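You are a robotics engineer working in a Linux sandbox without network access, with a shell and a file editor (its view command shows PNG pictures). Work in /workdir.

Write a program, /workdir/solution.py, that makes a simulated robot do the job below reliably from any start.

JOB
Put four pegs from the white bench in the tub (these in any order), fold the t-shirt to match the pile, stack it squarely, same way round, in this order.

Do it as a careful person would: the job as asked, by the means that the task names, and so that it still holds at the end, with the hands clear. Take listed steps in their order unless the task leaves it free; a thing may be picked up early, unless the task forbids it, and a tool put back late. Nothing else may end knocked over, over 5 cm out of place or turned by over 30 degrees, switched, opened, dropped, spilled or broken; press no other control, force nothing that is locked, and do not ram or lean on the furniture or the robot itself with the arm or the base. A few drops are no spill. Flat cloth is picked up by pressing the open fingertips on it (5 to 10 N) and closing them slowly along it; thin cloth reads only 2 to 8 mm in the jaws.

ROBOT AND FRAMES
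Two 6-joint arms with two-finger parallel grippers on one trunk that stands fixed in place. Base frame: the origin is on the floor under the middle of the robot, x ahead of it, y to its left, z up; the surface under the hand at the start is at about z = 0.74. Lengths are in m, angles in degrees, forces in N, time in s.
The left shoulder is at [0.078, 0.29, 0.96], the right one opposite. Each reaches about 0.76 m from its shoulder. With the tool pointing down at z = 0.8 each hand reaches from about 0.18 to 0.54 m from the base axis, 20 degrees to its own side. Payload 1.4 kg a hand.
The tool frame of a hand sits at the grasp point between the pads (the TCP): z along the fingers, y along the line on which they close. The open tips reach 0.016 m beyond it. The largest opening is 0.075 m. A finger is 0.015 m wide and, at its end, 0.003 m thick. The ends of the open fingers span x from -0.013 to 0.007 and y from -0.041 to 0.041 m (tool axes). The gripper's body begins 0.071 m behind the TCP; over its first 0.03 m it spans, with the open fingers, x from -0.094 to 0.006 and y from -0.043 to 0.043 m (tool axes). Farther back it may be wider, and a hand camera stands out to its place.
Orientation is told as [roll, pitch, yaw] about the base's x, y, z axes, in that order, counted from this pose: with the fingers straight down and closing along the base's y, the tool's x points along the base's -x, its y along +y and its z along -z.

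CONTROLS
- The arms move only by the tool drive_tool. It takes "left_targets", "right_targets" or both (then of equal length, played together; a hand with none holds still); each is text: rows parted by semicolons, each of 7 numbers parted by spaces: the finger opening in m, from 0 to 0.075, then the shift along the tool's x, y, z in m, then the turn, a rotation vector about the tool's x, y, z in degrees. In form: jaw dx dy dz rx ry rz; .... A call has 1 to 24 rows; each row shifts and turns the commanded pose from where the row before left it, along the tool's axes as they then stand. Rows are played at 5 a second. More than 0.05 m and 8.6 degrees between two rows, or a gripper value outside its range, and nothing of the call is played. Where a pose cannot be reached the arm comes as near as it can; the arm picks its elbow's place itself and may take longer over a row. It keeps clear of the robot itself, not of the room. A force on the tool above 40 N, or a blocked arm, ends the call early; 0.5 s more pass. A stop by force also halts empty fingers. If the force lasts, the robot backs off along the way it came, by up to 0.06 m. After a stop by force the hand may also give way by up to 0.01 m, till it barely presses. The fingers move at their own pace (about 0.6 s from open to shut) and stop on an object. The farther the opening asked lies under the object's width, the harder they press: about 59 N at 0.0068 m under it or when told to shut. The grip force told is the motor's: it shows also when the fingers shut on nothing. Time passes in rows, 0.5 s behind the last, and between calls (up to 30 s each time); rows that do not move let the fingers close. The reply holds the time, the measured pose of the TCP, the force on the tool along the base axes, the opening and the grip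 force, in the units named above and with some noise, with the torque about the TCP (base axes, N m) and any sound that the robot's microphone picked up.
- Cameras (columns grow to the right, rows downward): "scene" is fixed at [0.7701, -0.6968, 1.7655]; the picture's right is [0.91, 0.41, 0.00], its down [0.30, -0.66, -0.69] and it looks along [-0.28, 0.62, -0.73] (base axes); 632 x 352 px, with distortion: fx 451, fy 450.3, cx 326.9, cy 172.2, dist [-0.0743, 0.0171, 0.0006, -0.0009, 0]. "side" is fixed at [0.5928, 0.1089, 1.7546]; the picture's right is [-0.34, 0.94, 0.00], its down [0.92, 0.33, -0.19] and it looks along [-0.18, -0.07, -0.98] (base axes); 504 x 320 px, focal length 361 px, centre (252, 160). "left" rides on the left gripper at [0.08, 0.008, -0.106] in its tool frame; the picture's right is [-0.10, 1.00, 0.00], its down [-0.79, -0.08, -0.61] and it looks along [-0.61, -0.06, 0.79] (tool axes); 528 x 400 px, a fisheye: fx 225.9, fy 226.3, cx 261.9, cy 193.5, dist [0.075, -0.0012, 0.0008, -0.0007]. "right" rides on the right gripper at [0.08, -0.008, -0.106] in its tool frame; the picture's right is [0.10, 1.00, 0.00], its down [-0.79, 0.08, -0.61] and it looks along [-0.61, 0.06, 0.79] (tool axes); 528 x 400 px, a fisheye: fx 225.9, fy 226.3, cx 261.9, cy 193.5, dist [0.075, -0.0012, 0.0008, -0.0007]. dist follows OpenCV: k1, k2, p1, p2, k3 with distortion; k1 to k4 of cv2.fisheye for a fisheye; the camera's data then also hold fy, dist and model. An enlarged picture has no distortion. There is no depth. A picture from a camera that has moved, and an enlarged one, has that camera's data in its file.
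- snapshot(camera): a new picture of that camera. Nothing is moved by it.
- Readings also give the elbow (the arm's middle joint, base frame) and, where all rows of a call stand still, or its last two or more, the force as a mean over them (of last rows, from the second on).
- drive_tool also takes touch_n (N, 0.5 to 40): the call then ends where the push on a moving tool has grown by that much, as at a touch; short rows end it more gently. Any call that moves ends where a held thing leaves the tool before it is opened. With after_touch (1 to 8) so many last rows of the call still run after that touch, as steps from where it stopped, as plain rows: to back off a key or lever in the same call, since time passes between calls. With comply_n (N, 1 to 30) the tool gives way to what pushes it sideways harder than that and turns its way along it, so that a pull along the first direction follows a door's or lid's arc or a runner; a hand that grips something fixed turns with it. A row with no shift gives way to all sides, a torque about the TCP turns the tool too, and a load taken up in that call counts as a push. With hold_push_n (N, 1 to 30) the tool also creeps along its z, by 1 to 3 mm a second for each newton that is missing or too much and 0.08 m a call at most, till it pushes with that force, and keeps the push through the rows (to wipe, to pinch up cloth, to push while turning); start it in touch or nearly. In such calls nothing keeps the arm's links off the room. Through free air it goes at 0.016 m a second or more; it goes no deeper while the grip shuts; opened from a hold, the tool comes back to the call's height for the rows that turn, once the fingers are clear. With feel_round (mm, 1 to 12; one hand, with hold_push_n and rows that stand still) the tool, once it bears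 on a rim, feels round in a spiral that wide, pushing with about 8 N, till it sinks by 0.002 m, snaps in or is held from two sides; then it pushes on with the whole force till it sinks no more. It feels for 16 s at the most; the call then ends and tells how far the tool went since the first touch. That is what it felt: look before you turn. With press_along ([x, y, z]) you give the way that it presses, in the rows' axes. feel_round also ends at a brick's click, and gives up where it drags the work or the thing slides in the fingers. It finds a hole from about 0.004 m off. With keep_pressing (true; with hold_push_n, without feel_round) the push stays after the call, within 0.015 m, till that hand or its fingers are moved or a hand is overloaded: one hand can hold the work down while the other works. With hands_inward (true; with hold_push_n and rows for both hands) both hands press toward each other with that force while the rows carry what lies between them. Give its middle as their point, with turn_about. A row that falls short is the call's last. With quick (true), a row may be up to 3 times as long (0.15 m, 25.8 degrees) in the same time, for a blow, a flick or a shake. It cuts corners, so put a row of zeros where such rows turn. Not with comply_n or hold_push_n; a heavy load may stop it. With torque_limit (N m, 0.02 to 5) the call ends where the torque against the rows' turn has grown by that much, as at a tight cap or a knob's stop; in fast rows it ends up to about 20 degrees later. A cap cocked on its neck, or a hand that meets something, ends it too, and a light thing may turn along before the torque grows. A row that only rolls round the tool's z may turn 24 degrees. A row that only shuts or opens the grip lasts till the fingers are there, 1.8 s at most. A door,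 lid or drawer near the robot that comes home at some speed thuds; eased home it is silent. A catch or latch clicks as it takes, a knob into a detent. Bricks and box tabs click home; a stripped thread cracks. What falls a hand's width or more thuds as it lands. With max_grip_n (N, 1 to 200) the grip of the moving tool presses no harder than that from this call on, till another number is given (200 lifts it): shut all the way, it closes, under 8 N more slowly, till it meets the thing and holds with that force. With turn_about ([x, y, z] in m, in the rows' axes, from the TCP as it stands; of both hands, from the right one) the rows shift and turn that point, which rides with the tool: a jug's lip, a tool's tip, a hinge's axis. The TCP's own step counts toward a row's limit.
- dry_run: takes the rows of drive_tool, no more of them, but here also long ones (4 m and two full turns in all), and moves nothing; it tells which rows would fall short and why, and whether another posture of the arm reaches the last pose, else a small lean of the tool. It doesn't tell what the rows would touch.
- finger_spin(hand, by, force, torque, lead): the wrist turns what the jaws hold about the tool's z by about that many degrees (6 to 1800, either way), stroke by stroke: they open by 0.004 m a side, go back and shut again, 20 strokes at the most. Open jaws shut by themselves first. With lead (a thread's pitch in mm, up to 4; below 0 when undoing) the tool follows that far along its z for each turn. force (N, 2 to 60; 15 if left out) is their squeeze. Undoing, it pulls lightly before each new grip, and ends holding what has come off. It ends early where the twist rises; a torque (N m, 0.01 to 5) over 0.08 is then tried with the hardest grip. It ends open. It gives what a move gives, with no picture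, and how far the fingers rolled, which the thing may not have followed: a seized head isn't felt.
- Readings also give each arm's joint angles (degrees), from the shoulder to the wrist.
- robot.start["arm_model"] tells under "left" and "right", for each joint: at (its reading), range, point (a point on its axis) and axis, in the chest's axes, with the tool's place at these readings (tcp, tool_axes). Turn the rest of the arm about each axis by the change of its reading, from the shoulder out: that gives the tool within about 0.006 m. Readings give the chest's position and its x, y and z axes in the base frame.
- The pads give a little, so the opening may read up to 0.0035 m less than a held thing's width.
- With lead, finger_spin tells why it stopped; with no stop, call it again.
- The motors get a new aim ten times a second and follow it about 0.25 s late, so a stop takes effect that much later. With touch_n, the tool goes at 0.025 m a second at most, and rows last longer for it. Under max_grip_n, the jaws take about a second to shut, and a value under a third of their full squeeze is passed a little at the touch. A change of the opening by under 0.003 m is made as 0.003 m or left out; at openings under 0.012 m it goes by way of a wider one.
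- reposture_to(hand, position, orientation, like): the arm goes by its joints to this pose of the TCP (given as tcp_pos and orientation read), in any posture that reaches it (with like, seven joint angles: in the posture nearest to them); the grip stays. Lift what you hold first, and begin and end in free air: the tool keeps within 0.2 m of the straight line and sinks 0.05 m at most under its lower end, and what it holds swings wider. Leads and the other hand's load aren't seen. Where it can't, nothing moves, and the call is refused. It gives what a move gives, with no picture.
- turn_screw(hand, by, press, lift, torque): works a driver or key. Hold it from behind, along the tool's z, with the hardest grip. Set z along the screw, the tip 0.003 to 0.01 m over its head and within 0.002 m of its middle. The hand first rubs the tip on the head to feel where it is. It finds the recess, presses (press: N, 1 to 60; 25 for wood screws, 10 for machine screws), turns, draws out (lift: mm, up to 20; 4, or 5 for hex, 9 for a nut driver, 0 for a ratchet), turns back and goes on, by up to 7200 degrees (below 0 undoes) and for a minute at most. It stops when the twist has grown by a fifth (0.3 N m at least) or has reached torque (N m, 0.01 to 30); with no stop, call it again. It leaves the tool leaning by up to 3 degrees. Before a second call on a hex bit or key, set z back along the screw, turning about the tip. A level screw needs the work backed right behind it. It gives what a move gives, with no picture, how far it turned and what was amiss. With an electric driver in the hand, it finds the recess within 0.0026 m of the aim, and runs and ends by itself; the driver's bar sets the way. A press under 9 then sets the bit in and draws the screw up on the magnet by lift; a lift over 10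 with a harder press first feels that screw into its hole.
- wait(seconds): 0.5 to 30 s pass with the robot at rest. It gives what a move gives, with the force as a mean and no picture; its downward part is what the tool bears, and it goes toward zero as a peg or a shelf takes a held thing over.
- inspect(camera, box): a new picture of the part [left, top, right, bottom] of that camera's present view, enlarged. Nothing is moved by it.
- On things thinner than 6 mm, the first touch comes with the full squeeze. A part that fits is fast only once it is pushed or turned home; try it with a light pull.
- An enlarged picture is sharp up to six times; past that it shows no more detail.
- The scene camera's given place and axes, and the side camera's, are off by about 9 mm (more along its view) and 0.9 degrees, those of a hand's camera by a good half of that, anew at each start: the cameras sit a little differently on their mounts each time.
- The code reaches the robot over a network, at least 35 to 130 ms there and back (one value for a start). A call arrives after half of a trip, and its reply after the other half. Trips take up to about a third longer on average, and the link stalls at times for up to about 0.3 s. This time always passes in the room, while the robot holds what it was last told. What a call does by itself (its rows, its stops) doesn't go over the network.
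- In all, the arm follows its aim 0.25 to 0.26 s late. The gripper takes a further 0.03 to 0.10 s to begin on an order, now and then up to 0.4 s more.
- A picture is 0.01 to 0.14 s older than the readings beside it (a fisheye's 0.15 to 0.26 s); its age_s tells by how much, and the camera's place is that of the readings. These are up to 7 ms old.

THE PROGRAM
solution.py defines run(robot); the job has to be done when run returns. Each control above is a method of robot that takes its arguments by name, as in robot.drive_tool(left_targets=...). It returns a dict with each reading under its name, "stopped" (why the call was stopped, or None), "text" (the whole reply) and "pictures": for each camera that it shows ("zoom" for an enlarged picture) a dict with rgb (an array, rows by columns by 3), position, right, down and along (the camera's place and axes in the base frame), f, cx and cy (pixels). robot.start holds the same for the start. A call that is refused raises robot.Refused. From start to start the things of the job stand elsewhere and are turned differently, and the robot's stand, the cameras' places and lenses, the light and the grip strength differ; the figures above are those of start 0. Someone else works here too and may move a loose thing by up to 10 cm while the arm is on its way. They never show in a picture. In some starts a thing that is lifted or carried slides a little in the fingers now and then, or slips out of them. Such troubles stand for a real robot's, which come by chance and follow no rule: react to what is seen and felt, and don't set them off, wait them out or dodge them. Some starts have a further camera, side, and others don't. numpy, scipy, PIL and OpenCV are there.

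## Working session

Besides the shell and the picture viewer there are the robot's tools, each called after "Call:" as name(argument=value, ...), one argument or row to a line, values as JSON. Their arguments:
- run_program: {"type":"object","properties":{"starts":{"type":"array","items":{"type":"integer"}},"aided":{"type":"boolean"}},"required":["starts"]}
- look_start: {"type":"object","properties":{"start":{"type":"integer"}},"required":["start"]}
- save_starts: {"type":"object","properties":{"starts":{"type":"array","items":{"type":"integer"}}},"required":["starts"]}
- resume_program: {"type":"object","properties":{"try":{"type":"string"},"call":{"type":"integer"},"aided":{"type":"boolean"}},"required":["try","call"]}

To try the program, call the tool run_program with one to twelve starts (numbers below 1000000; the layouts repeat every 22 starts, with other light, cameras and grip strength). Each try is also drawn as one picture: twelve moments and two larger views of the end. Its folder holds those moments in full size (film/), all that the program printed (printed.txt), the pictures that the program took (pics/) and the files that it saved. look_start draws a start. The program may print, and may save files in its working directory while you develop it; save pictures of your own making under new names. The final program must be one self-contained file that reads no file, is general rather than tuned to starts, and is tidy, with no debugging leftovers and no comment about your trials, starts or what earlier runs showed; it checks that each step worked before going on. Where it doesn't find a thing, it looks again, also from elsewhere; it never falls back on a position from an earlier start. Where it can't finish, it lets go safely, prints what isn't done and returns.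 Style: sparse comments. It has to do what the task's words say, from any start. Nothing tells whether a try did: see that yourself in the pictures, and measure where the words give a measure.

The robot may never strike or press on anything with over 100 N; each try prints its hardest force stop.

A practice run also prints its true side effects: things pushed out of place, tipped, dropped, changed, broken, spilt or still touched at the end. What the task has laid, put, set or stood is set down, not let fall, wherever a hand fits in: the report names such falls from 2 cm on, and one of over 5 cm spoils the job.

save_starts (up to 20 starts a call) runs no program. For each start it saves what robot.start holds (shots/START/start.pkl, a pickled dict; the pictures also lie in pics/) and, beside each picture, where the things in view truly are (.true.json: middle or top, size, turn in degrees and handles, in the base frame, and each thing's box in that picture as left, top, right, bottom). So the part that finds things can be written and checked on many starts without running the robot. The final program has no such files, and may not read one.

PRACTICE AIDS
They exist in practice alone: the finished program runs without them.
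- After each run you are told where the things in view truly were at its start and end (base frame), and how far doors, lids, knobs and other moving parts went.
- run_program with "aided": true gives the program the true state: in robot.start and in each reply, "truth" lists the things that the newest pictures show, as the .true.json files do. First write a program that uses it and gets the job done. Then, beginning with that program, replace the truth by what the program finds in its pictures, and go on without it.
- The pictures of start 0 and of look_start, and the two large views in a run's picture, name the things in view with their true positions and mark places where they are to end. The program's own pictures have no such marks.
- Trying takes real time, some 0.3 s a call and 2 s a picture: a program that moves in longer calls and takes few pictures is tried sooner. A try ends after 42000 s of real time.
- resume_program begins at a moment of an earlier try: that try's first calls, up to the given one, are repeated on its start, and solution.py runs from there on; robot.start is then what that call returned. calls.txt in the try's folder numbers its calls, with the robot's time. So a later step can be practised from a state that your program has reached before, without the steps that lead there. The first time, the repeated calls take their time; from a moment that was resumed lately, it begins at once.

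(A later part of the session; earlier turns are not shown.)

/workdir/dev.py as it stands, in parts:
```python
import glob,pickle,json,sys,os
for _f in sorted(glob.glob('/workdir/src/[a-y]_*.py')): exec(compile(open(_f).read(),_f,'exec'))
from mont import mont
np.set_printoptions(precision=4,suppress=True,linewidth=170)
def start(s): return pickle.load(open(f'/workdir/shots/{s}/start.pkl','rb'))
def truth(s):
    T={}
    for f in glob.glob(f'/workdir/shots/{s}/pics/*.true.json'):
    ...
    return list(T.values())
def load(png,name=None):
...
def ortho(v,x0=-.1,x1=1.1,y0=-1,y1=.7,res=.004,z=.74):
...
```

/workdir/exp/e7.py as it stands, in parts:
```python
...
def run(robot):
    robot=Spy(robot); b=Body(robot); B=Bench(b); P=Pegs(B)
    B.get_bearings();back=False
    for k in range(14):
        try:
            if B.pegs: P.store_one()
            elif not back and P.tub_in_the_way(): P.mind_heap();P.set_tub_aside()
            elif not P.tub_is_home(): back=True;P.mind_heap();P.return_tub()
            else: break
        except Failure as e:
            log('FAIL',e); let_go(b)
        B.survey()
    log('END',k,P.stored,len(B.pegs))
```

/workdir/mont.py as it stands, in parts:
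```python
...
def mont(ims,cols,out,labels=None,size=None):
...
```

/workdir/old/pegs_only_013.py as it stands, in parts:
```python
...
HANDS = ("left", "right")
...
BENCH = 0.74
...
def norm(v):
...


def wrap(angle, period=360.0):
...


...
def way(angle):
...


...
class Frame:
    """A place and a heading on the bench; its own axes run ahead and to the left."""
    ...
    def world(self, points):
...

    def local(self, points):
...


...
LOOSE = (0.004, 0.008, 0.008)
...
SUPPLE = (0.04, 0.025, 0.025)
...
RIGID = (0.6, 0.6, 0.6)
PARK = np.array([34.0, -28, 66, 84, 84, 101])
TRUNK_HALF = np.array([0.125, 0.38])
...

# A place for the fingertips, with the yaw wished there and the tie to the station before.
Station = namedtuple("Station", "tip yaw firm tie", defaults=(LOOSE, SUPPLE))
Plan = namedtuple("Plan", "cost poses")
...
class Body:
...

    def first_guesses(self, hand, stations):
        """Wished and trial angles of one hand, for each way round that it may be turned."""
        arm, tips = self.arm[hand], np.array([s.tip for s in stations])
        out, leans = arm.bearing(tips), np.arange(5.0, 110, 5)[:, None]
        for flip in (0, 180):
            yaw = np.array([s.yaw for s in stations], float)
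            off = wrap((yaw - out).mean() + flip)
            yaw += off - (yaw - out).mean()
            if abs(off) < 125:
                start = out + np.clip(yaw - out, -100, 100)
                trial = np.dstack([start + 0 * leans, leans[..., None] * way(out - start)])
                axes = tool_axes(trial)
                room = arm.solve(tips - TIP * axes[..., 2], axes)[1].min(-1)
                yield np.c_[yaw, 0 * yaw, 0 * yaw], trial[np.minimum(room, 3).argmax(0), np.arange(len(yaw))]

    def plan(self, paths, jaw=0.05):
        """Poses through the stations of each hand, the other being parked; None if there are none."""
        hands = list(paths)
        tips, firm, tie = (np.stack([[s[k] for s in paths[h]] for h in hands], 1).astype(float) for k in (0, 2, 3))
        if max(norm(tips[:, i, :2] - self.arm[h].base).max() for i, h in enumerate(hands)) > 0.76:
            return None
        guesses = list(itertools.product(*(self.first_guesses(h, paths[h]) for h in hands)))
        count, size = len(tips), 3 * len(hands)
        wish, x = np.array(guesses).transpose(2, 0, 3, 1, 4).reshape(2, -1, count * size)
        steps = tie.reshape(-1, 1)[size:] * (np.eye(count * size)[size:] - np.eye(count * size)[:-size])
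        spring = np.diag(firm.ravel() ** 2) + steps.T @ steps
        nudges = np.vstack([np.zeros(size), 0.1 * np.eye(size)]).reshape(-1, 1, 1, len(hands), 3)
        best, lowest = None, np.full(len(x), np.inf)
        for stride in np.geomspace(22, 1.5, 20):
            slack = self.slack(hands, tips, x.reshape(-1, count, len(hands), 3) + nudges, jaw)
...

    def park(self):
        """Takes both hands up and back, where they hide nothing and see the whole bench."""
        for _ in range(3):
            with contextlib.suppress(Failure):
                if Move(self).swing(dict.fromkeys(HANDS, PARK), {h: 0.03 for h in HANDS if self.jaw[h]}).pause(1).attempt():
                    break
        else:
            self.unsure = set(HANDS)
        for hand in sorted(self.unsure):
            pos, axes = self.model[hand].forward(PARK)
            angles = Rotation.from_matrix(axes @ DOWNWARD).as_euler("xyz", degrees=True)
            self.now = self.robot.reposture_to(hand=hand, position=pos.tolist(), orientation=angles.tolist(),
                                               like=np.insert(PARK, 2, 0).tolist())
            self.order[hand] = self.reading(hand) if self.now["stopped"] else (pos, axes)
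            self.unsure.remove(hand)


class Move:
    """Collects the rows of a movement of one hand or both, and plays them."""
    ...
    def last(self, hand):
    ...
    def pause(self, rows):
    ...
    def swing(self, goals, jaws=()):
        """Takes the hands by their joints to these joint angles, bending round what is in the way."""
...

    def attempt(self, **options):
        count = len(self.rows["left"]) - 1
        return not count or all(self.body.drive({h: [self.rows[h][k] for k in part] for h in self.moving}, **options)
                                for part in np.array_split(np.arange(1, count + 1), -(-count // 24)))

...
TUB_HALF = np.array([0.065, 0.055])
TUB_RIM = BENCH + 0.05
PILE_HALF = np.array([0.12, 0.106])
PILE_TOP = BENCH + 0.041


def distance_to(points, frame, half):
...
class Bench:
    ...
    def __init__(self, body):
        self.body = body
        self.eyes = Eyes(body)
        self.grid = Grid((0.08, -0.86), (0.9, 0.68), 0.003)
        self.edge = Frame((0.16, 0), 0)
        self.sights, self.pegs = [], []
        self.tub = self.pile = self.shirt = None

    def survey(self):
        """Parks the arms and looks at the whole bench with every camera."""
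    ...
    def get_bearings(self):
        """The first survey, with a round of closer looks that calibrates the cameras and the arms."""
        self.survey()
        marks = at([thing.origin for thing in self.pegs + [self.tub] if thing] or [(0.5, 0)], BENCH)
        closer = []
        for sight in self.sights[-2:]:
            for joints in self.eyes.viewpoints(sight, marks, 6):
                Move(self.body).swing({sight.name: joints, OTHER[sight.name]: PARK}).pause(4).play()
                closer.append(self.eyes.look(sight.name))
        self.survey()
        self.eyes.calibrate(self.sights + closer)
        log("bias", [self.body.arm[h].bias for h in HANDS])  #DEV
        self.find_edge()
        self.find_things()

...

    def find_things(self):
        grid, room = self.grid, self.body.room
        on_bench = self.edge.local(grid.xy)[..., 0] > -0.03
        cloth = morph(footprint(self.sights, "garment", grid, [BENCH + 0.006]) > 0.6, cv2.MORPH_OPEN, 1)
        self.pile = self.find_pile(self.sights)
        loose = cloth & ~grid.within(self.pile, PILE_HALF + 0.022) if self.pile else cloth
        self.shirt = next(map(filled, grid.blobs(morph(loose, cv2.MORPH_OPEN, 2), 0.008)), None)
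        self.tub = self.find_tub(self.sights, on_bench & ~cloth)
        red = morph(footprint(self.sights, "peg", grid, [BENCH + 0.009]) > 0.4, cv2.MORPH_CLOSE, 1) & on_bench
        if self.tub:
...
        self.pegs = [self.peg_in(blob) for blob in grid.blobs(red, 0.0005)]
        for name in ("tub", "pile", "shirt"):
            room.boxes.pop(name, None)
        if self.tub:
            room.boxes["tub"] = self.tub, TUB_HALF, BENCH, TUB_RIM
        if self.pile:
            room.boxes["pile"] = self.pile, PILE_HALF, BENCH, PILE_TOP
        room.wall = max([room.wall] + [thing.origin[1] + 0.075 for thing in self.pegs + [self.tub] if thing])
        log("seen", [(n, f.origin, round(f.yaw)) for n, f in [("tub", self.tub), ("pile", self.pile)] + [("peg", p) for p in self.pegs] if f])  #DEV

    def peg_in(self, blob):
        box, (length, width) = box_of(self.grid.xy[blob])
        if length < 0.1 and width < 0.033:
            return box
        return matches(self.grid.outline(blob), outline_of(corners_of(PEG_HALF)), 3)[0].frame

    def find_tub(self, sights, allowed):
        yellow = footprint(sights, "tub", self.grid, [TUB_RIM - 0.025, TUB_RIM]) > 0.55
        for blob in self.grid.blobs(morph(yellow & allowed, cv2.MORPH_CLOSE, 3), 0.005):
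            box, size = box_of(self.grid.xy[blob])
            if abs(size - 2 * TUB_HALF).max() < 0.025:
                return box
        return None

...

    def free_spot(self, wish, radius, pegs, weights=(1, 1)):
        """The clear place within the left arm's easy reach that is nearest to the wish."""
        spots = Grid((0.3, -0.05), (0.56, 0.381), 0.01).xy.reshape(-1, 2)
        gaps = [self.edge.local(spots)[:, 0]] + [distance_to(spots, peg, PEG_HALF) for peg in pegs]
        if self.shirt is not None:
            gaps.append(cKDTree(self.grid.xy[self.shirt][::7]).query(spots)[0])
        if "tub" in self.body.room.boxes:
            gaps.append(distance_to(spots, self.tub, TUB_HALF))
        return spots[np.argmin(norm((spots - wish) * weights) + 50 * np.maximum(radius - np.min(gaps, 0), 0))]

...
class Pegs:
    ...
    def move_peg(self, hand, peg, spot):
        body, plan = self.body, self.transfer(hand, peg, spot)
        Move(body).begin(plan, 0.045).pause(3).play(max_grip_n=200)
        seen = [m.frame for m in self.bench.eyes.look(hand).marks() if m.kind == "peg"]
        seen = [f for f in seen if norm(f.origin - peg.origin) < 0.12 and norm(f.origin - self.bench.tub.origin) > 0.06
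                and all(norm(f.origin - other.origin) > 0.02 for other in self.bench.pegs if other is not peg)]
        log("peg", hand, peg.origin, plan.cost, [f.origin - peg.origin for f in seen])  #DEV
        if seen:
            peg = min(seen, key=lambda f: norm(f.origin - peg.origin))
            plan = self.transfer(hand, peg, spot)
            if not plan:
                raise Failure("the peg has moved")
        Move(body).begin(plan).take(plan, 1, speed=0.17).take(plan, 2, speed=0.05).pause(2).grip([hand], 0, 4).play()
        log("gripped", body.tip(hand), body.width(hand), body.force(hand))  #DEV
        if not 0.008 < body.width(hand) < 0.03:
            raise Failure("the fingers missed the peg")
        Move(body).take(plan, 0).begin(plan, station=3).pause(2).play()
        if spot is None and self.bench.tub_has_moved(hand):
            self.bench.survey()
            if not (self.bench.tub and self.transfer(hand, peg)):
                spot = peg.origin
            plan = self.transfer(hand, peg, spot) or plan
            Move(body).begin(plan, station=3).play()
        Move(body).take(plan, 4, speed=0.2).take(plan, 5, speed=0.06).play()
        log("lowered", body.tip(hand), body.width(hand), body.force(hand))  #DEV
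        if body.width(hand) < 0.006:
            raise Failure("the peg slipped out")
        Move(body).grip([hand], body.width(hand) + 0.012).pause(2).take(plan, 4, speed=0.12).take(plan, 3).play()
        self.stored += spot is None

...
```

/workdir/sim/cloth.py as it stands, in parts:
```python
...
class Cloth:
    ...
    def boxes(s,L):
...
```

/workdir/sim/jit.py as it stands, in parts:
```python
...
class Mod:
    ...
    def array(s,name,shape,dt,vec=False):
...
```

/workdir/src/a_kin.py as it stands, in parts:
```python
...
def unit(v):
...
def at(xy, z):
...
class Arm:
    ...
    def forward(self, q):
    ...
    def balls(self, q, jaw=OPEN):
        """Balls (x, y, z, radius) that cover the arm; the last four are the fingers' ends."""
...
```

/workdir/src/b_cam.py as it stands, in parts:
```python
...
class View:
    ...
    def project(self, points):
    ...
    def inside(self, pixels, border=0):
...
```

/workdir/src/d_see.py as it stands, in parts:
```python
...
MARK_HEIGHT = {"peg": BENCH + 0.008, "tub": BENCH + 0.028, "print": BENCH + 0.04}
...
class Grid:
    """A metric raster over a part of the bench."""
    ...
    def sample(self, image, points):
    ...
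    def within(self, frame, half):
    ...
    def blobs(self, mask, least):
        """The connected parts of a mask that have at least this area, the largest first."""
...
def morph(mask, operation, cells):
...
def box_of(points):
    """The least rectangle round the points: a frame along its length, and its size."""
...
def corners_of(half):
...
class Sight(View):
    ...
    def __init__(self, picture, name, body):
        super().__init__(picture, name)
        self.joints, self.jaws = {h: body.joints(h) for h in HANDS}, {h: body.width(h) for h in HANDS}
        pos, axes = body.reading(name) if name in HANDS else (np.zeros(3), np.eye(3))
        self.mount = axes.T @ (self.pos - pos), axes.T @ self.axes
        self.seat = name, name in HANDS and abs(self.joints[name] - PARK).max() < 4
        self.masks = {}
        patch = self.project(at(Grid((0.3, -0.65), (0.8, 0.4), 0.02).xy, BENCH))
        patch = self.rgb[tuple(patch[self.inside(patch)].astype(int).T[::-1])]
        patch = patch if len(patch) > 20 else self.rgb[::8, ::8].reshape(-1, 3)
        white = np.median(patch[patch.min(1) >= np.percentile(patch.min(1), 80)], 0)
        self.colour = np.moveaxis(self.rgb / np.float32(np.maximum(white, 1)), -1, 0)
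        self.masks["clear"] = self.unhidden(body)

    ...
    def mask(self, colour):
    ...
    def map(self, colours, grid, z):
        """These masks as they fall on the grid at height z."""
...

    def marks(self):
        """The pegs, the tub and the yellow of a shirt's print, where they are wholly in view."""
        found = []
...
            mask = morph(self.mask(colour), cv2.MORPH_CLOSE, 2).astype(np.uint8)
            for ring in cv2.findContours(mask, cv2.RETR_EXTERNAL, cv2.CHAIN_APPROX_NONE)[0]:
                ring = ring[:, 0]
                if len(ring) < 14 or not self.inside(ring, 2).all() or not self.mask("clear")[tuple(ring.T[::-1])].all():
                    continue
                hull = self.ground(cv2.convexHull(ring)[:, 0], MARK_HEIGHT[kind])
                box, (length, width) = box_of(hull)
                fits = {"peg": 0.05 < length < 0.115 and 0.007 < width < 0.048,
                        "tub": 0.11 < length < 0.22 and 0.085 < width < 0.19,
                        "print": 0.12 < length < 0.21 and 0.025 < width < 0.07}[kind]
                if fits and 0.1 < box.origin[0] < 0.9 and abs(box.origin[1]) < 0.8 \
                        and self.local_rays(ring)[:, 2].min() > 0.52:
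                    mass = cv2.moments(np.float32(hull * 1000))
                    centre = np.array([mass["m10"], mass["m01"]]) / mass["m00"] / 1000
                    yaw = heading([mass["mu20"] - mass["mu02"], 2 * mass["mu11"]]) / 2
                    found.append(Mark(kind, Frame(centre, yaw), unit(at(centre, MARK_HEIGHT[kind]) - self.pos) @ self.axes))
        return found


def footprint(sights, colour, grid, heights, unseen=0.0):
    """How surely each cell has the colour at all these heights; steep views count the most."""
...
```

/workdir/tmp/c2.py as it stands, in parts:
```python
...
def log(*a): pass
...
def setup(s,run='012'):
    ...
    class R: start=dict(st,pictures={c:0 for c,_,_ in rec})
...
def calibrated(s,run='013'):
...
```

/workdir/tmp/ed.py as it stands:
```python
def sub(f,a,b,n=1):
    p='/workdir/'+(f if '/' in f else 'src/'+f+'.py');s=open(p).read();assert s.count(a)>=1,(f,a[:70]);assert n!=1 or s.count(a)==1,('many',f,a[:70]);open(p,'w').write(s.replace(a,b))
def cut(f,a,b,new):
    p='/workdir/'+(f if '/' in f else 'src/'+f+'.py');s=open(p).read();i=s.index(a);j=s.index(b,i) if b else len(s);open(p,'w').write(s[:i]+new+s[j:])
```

View /workdir/v/a.png

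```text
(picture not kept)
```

```bash
cd /workdir && export OPENBLAS_NUM_THREADS=1 && cat > tmp/x.py <<'E'
exec(open('/workdir/tmp/c2.py').read())
ims=[];L=[]
for s in (2,6,12,15,17,19,11,100,257,1001,9999,999999):
    F=sorted(glob.glob(f'runs/008_start{s}/pics/*_zoom.png'))[::4]
    for k,f in enumerate(F[1:5]): ims.append(ortho(load(f),.17,.83,-.36,.36,.003,.745));L.append(f'{s}.{k+1}')
    for k in range(5-len(F[:5])): ims.append(ims[-1]*0);L.append('')
mont(ims,8,'v/a.png',L)
b,B,S=calibrated(4)
for h,v,roi in(('right',S[19],((.24,-.78),(.76,.25))),('left',S[18],((.2,-.45),(.82,.5)))):
    pts=at(Grid(*roi,.03).xy.reshape(-1,2),.76);rng=np.random.default_rng(0);R=[];clear=v.mask('clear')
    for q in rng.uniform([0,-36,45,70,55,80],[50,-18,78,85,125,112],(6000,6)).round():
        bl=b.model[h].balls(q,.03)
        if (abs(bl[:,1])+bl[:,3]).max()>.445 or (bl[:,0]+bl[:,3]).max()>.215 or (abs(bl[:,1])-bl[:,3]).min()<.08: continue
        p,a=b.model[h].forward(q);v.pos,v.axes=p+a@v.mount[0],a@v.mount[1];px=v.project(pts);ok=v.inside(px,6)&((unit(pts-v.pos)@v.axes[:,2])>np.cos(1.0));ok[ok]=clear[tuple(px[ok].astype(int).T[::-1])]>0
        R.append((ok.mean().round(3).item(),q.tolist(),v.pos.round(2)))
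    R.sort(key=lambda r:-r[0]);print(h,*R[:6],sep='\n')
E
python3 tmp/x.py
```

```text
right
(0.873, [27.0, -32.0, 68.0, 84.0, 72.0, 81.0], array([ 0.04, -0.16,  1.35]))
(0.859, [22.0, -33.0, 62.0, 84.0, 72.0, 86.0], array([ 0.03, -0.17,  1.37]))
(0.851, [21.0, -34.0, 71.0, 80.0, 69.0, 81.0], array([ 0.05, -0.16,  1.35]))
(0.835, [24.0, -32.0, 61.0, 82.0, 71.0, 87.0], array([ 0.03, -0.17,  1.38]))
(0.829, [6.0, -31.0, 60.0, 85.0, 56.0, 80.0], array([ 0.04, -0.17,  1.38]))
(0.829, [30.0, -36.0, 75.0, 76.0, 72.0, 86.0], array([ 0.04, -0.16,  1.35]))
left
(0.881, [29.0, -34.0, 62.0, 80.0, 66.0, 92.0], array([0.  , 0.18, 1.4 ]))
(0.878, [29.0, -35.0, 67.0, 78.0, 57.0, 85.0], array([-0.01,  0.18,  1.38]))
(0.871, [22.0, -32.0, 68.0, 82.0, 58.0, 82.0], array([0.03, 0.17, 1.37]))
(0.868, [37.0, -27.0, 58.0, 83.0, 77.0, 93.0], array([0.03, 0.15, 1.39]))
(0.866, [17.0, -36.0, 62.0, 83.0, 61.0, 93.0], array([0.  , 0.17, 1.4 ]))
(0.866, [40.0, -25.0, 55.0, 84.0, 74.0, 83.0], array([0.02, 0.16, 1.38]))
```

View /workdir/v/a.png

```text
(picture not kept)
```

```bash
cd /workdir
cat > tmp/x.py <<'E'
from ed import *
sub('c_body','[34.0, -28, 66, 84, 84, 101]','[26.0, -32, 66, 83, 70, 83]')
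sub('c_body','''# A place for the fingertips, with the yaw wished there and the tie to the station before.
Station = namedtuple("Station", "tip yaw firm tie", defaults=(LOOSE, SUPPLE))''','''# A place for the fingertips, with the yaw and slant wished there and the tie to the station before.
Station = namedtuple("Station", "tip yaw firm tie slant", defaults=(LOOSE, SUPPLE, (0, 0)))''')
sub('c_body','def first_guesses(self, hand, stations):','def first_guesses(self, hand, stations, flips):')
sub('c_body','for flip in (0, 180):\n            yaw = np.array','for flip in flips:\n            yaw = np.array')
sub('c_body','if abs(off) < 125:','if abs(off) < 125 or len(flips) == 1:')
sub('c_body','''                yield np.c_[yaw, 0 * yaw, 0 * yaw], trial''','''                slants = [Frame((0, 0), angle).local(s.slant) for angle, s in zip(yaw, stations)]
                yield np.c_[yaw, slants], trial''')
sub('c_body','def plan(self, paths, jaw=0.05):','def plan(self, paths, jaw=0.05, flips=(0, 180)):')
sub('c_body','self.first_guesses(h, paths[h])','self.first_guesses(h, paths[h], flips)')
sub('c_body','if Move(self).swing(dict.fromkeys(HANDS, PARK), {h: 0.03 for h in HANDS if self.jaw[h]}).pause(1).attempt():','if Move(self).park().attempt():')
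sub('c_body','    def attempt(self','''    def park(self):
        return self.swing(dict.fromkeys(HANDS, PARK), {h: 0.015 for h in HANDS if self.last(h)[2]}).pause(1)

    def attempt(self''')
cut('e_bench','    def find_things','    def peg_in','''    def find_things(self):
        grid, room = self.grid, self.body.room
        self.find_pile()
        cloth = morph(footprint(self.sights, "garment", grid, [BENCH + 0.009]) > 0.55, cv2.MORPH_OPEN, 1)
        loose = cloth & ~grid.within(self.pile, PILE_HALF + 0.025) if self.pile else cloth
        self.shirt = next(map(filled, grid.blobs(loose, 0.008)), None)
        self.tub = self.tub and self.find_tub(Grid(self.tub.origin - 0.12, self.tub.origin + 0.12, 0.003)) or self.find_tub(grid)
        for name in ("tub", "pile", "shirt"):
            room.boxes.pop(name, None)
        if self.tub:
            room.boxes["tub"] = self.tub, TUB_HALF, BENCH, TUB_RIM
            room.wall = max(room.wall, self.tub.origin[1] + 0.075)
        if self.pile:
            room.boxes["pile"] = self.pile, PILE_HALF, BENCH, self.pile_top
        log("seen", [(n, f.origin, round(f.yaw)) for n, f in [("tub", self.tub), ("pile", self.pile)] if f], self.pile_fit)  #DEV

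    def find_pegs(self):
        grid = self.grid
        red = morph(footprint(self.sights, "peg", grid, [BENCH + 0.009]) > 0.4, cv2.MORPH_CLOSE, 1)
        red &= self.edge.local(grid.xy)[..., 0] > -0.03
        if self.tub:
            red &= ~grid.within(self.tub, TUB_HALF - 0.004)
        self.pegs = [self.peg_in(blob) for blob in grid.blobs(red, 0.0005)]
        self.body.room.wall = max([self.body.room.wall] + [peg.origin[1] + 0.075 for peg in self.pegs])
        log("pegs", [(f.origin, round(f.yaw)) for f in self.pegs])  #DEV
        return self.pegs

''')
cut('e_bench','    def find_tub','    def free_spot','''    def find_tub(self, grid):
        yellow = footprint(self.sights, "tub", grid, [TUB_RIM - 0.025, TUB_RIM]) > 0.55
        for blob in grid.blobs(morph(yellow & (self.edge.local(grid.xy)[..., 0] > -0.03), cv2.MORPH_CLOSE, 3), 0.005):
            box, size = box_of(grid.xy[blob])
            if abs(size - 2 * TUB_HALF).max() < 0.025 and blob.sum() == blob[1:-1, 1:-1].sum():
                return box
        return None

    def fit_pile(self, guess):
        """Moves the pattern of a folded shirt (cloth, print, bare bench around) to where the pictures suit it best."""
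        grid = Grid(guess.origin - 0.25, guess.origin + 0.25, 0.005)
        cloth = 2 * footprint(self.sights, "cloth", grid, [self.pile_top - 0.012], 0.5) - 1
        points = Grid((-0.15, -0.135), (0.151, 0.136), 0.015).xy.reshape(-1, 2)
        beyond, printed = (abs(points) - PILE_HALF).max(1), (abs(points - [PRINT_PLACE, 0]) < [0.058, 0.07]).all(1)
        pattern = np.where(printed, -0.5, np.clip(-beyond / 0.008, -1, 1))
        nudges, frame = np.array(list(itertools.product((0, -1, 1), repeat=3))), guess
        for size in (0.02, 0.014, 0.01, 0.007, 0.004, 0.002):
            frames = [Frame(frame.origin + size * nudge[:2], frame.yaw + 400 * size * nudge[2]) for nudge in nudges]
            blurred = cv2.GaussianBlur(cloth, (0, 0), 1 + 100 * size)
            frame = frames[np.argmax(grid.sample(blurred, [f.world(points) for f in frames]) @ pattern)]
        return grid.sample(cloth, frame.world(points)) @ pattern / abs(pattern).sum(), frame

    def find_pile(self):
        """Follows the pile from where it was, or finds it by its print; its frame points from the fold to the collar."""
        fits = [self.fit_pile(self.pile)] if self.pile else []
        if not fits or fits[0][0] < 0.7:
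            prints = []
            for mark in (mark for sight in self.sights for mark in sight.marks(["print"])):
                if all(norm(mark.frame.origin - other.origin) > 0.05 for other in prints):
                    prints.append(mark.frame)
            guesses = [Frame(f.origin - PRINT_PLACE * way(f.yaw + side), f.yaw + side) for f in prints for side in (90, -90)]
            fits += [self.fit_pile(guess) for guess in guesses
                     if not self.pile or abs(wrap(guess.yaw - self.pile.yaw)) < 60]
        self.pile_fit, frame = max(fits, key=lambda fit: fit[0], default=(0, None))
        if self.pile_fit > 0.5:
            self.pile = frame

''')
sub('e_bench','PILE_TOP = BENCH + 0.041\n','PILE_TOP = BENCH + 0.041\nPRINT_PLACE = -0.04\n')
sub('e_bench','        self.tub = self.pile = self.shirt = None\n','        self.tub = self.pile = self.shirt = None\n        self.pile_top, self.pile_fit = PILE_TOP, 0.0\n')
sub('e_bench','for thing in self.pegs + [self.tub] if thing] or','for thing in self.find_pegs() + [self.tub] if thing] or')
sub('d_see','def marks(self):','def marks(self, kinds=tuple(MARK_HEIGHT)):')
sub('d_see','''        for kind, colour in (("peg", "peg"), ("tub", "tub"), ("print", "yellow")):
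            mask = morph(self.mask(colour),''','''        for kind in kinds:
            mask = morph(self.mask("yellow" if kind == "print" else kind),''')
sub('f_pegs','.marks() if m.kind == "peg"]','.marks(["peg"])]')
sub('exp/e7.py','if B.pegs:','if B.find_pegs():')
E
cd tmp && python3 x.py && cd .. && cat > tmp/x.py <<'E'
exec(open('/workdir/tmp/c2.py').read())
ims=[];L=[]
for s in (0,4,5,6,9,13,14,15,16,18,20,21):
    b,B,S=calibrated(s);t=time.time();B.find_things();t1=time.time();B.find_things();t2=time.time()
    im=ortho(S[19],.2,.75,-.8,-.25,.002,.78)
    if B.pile: cv2.polylines(im,[np.int32((np.array([.75,-.25])-B.pile.world(np.vstack([corners_of(PILE_HALF),[[.12,.106],[0,0]]])))[:,::-1]/.002)],False,(0,0,255))
    ims.append(im);L.append('%d %.2f %.2f %.2f'%(s,B.pile_fit,t1-t,t2-t1))
mont(ims,6,'v/a.png',L)
E
export OPENBLAS_NUM_THREADS=1; sed -i 's/abs(self.joints\[name\] - PARK).max() < 4/abs(self.joints[name] - PARK).max() < 20/' src/d_see.py; python3 tmp/x.py
```

```text
(no output)
```

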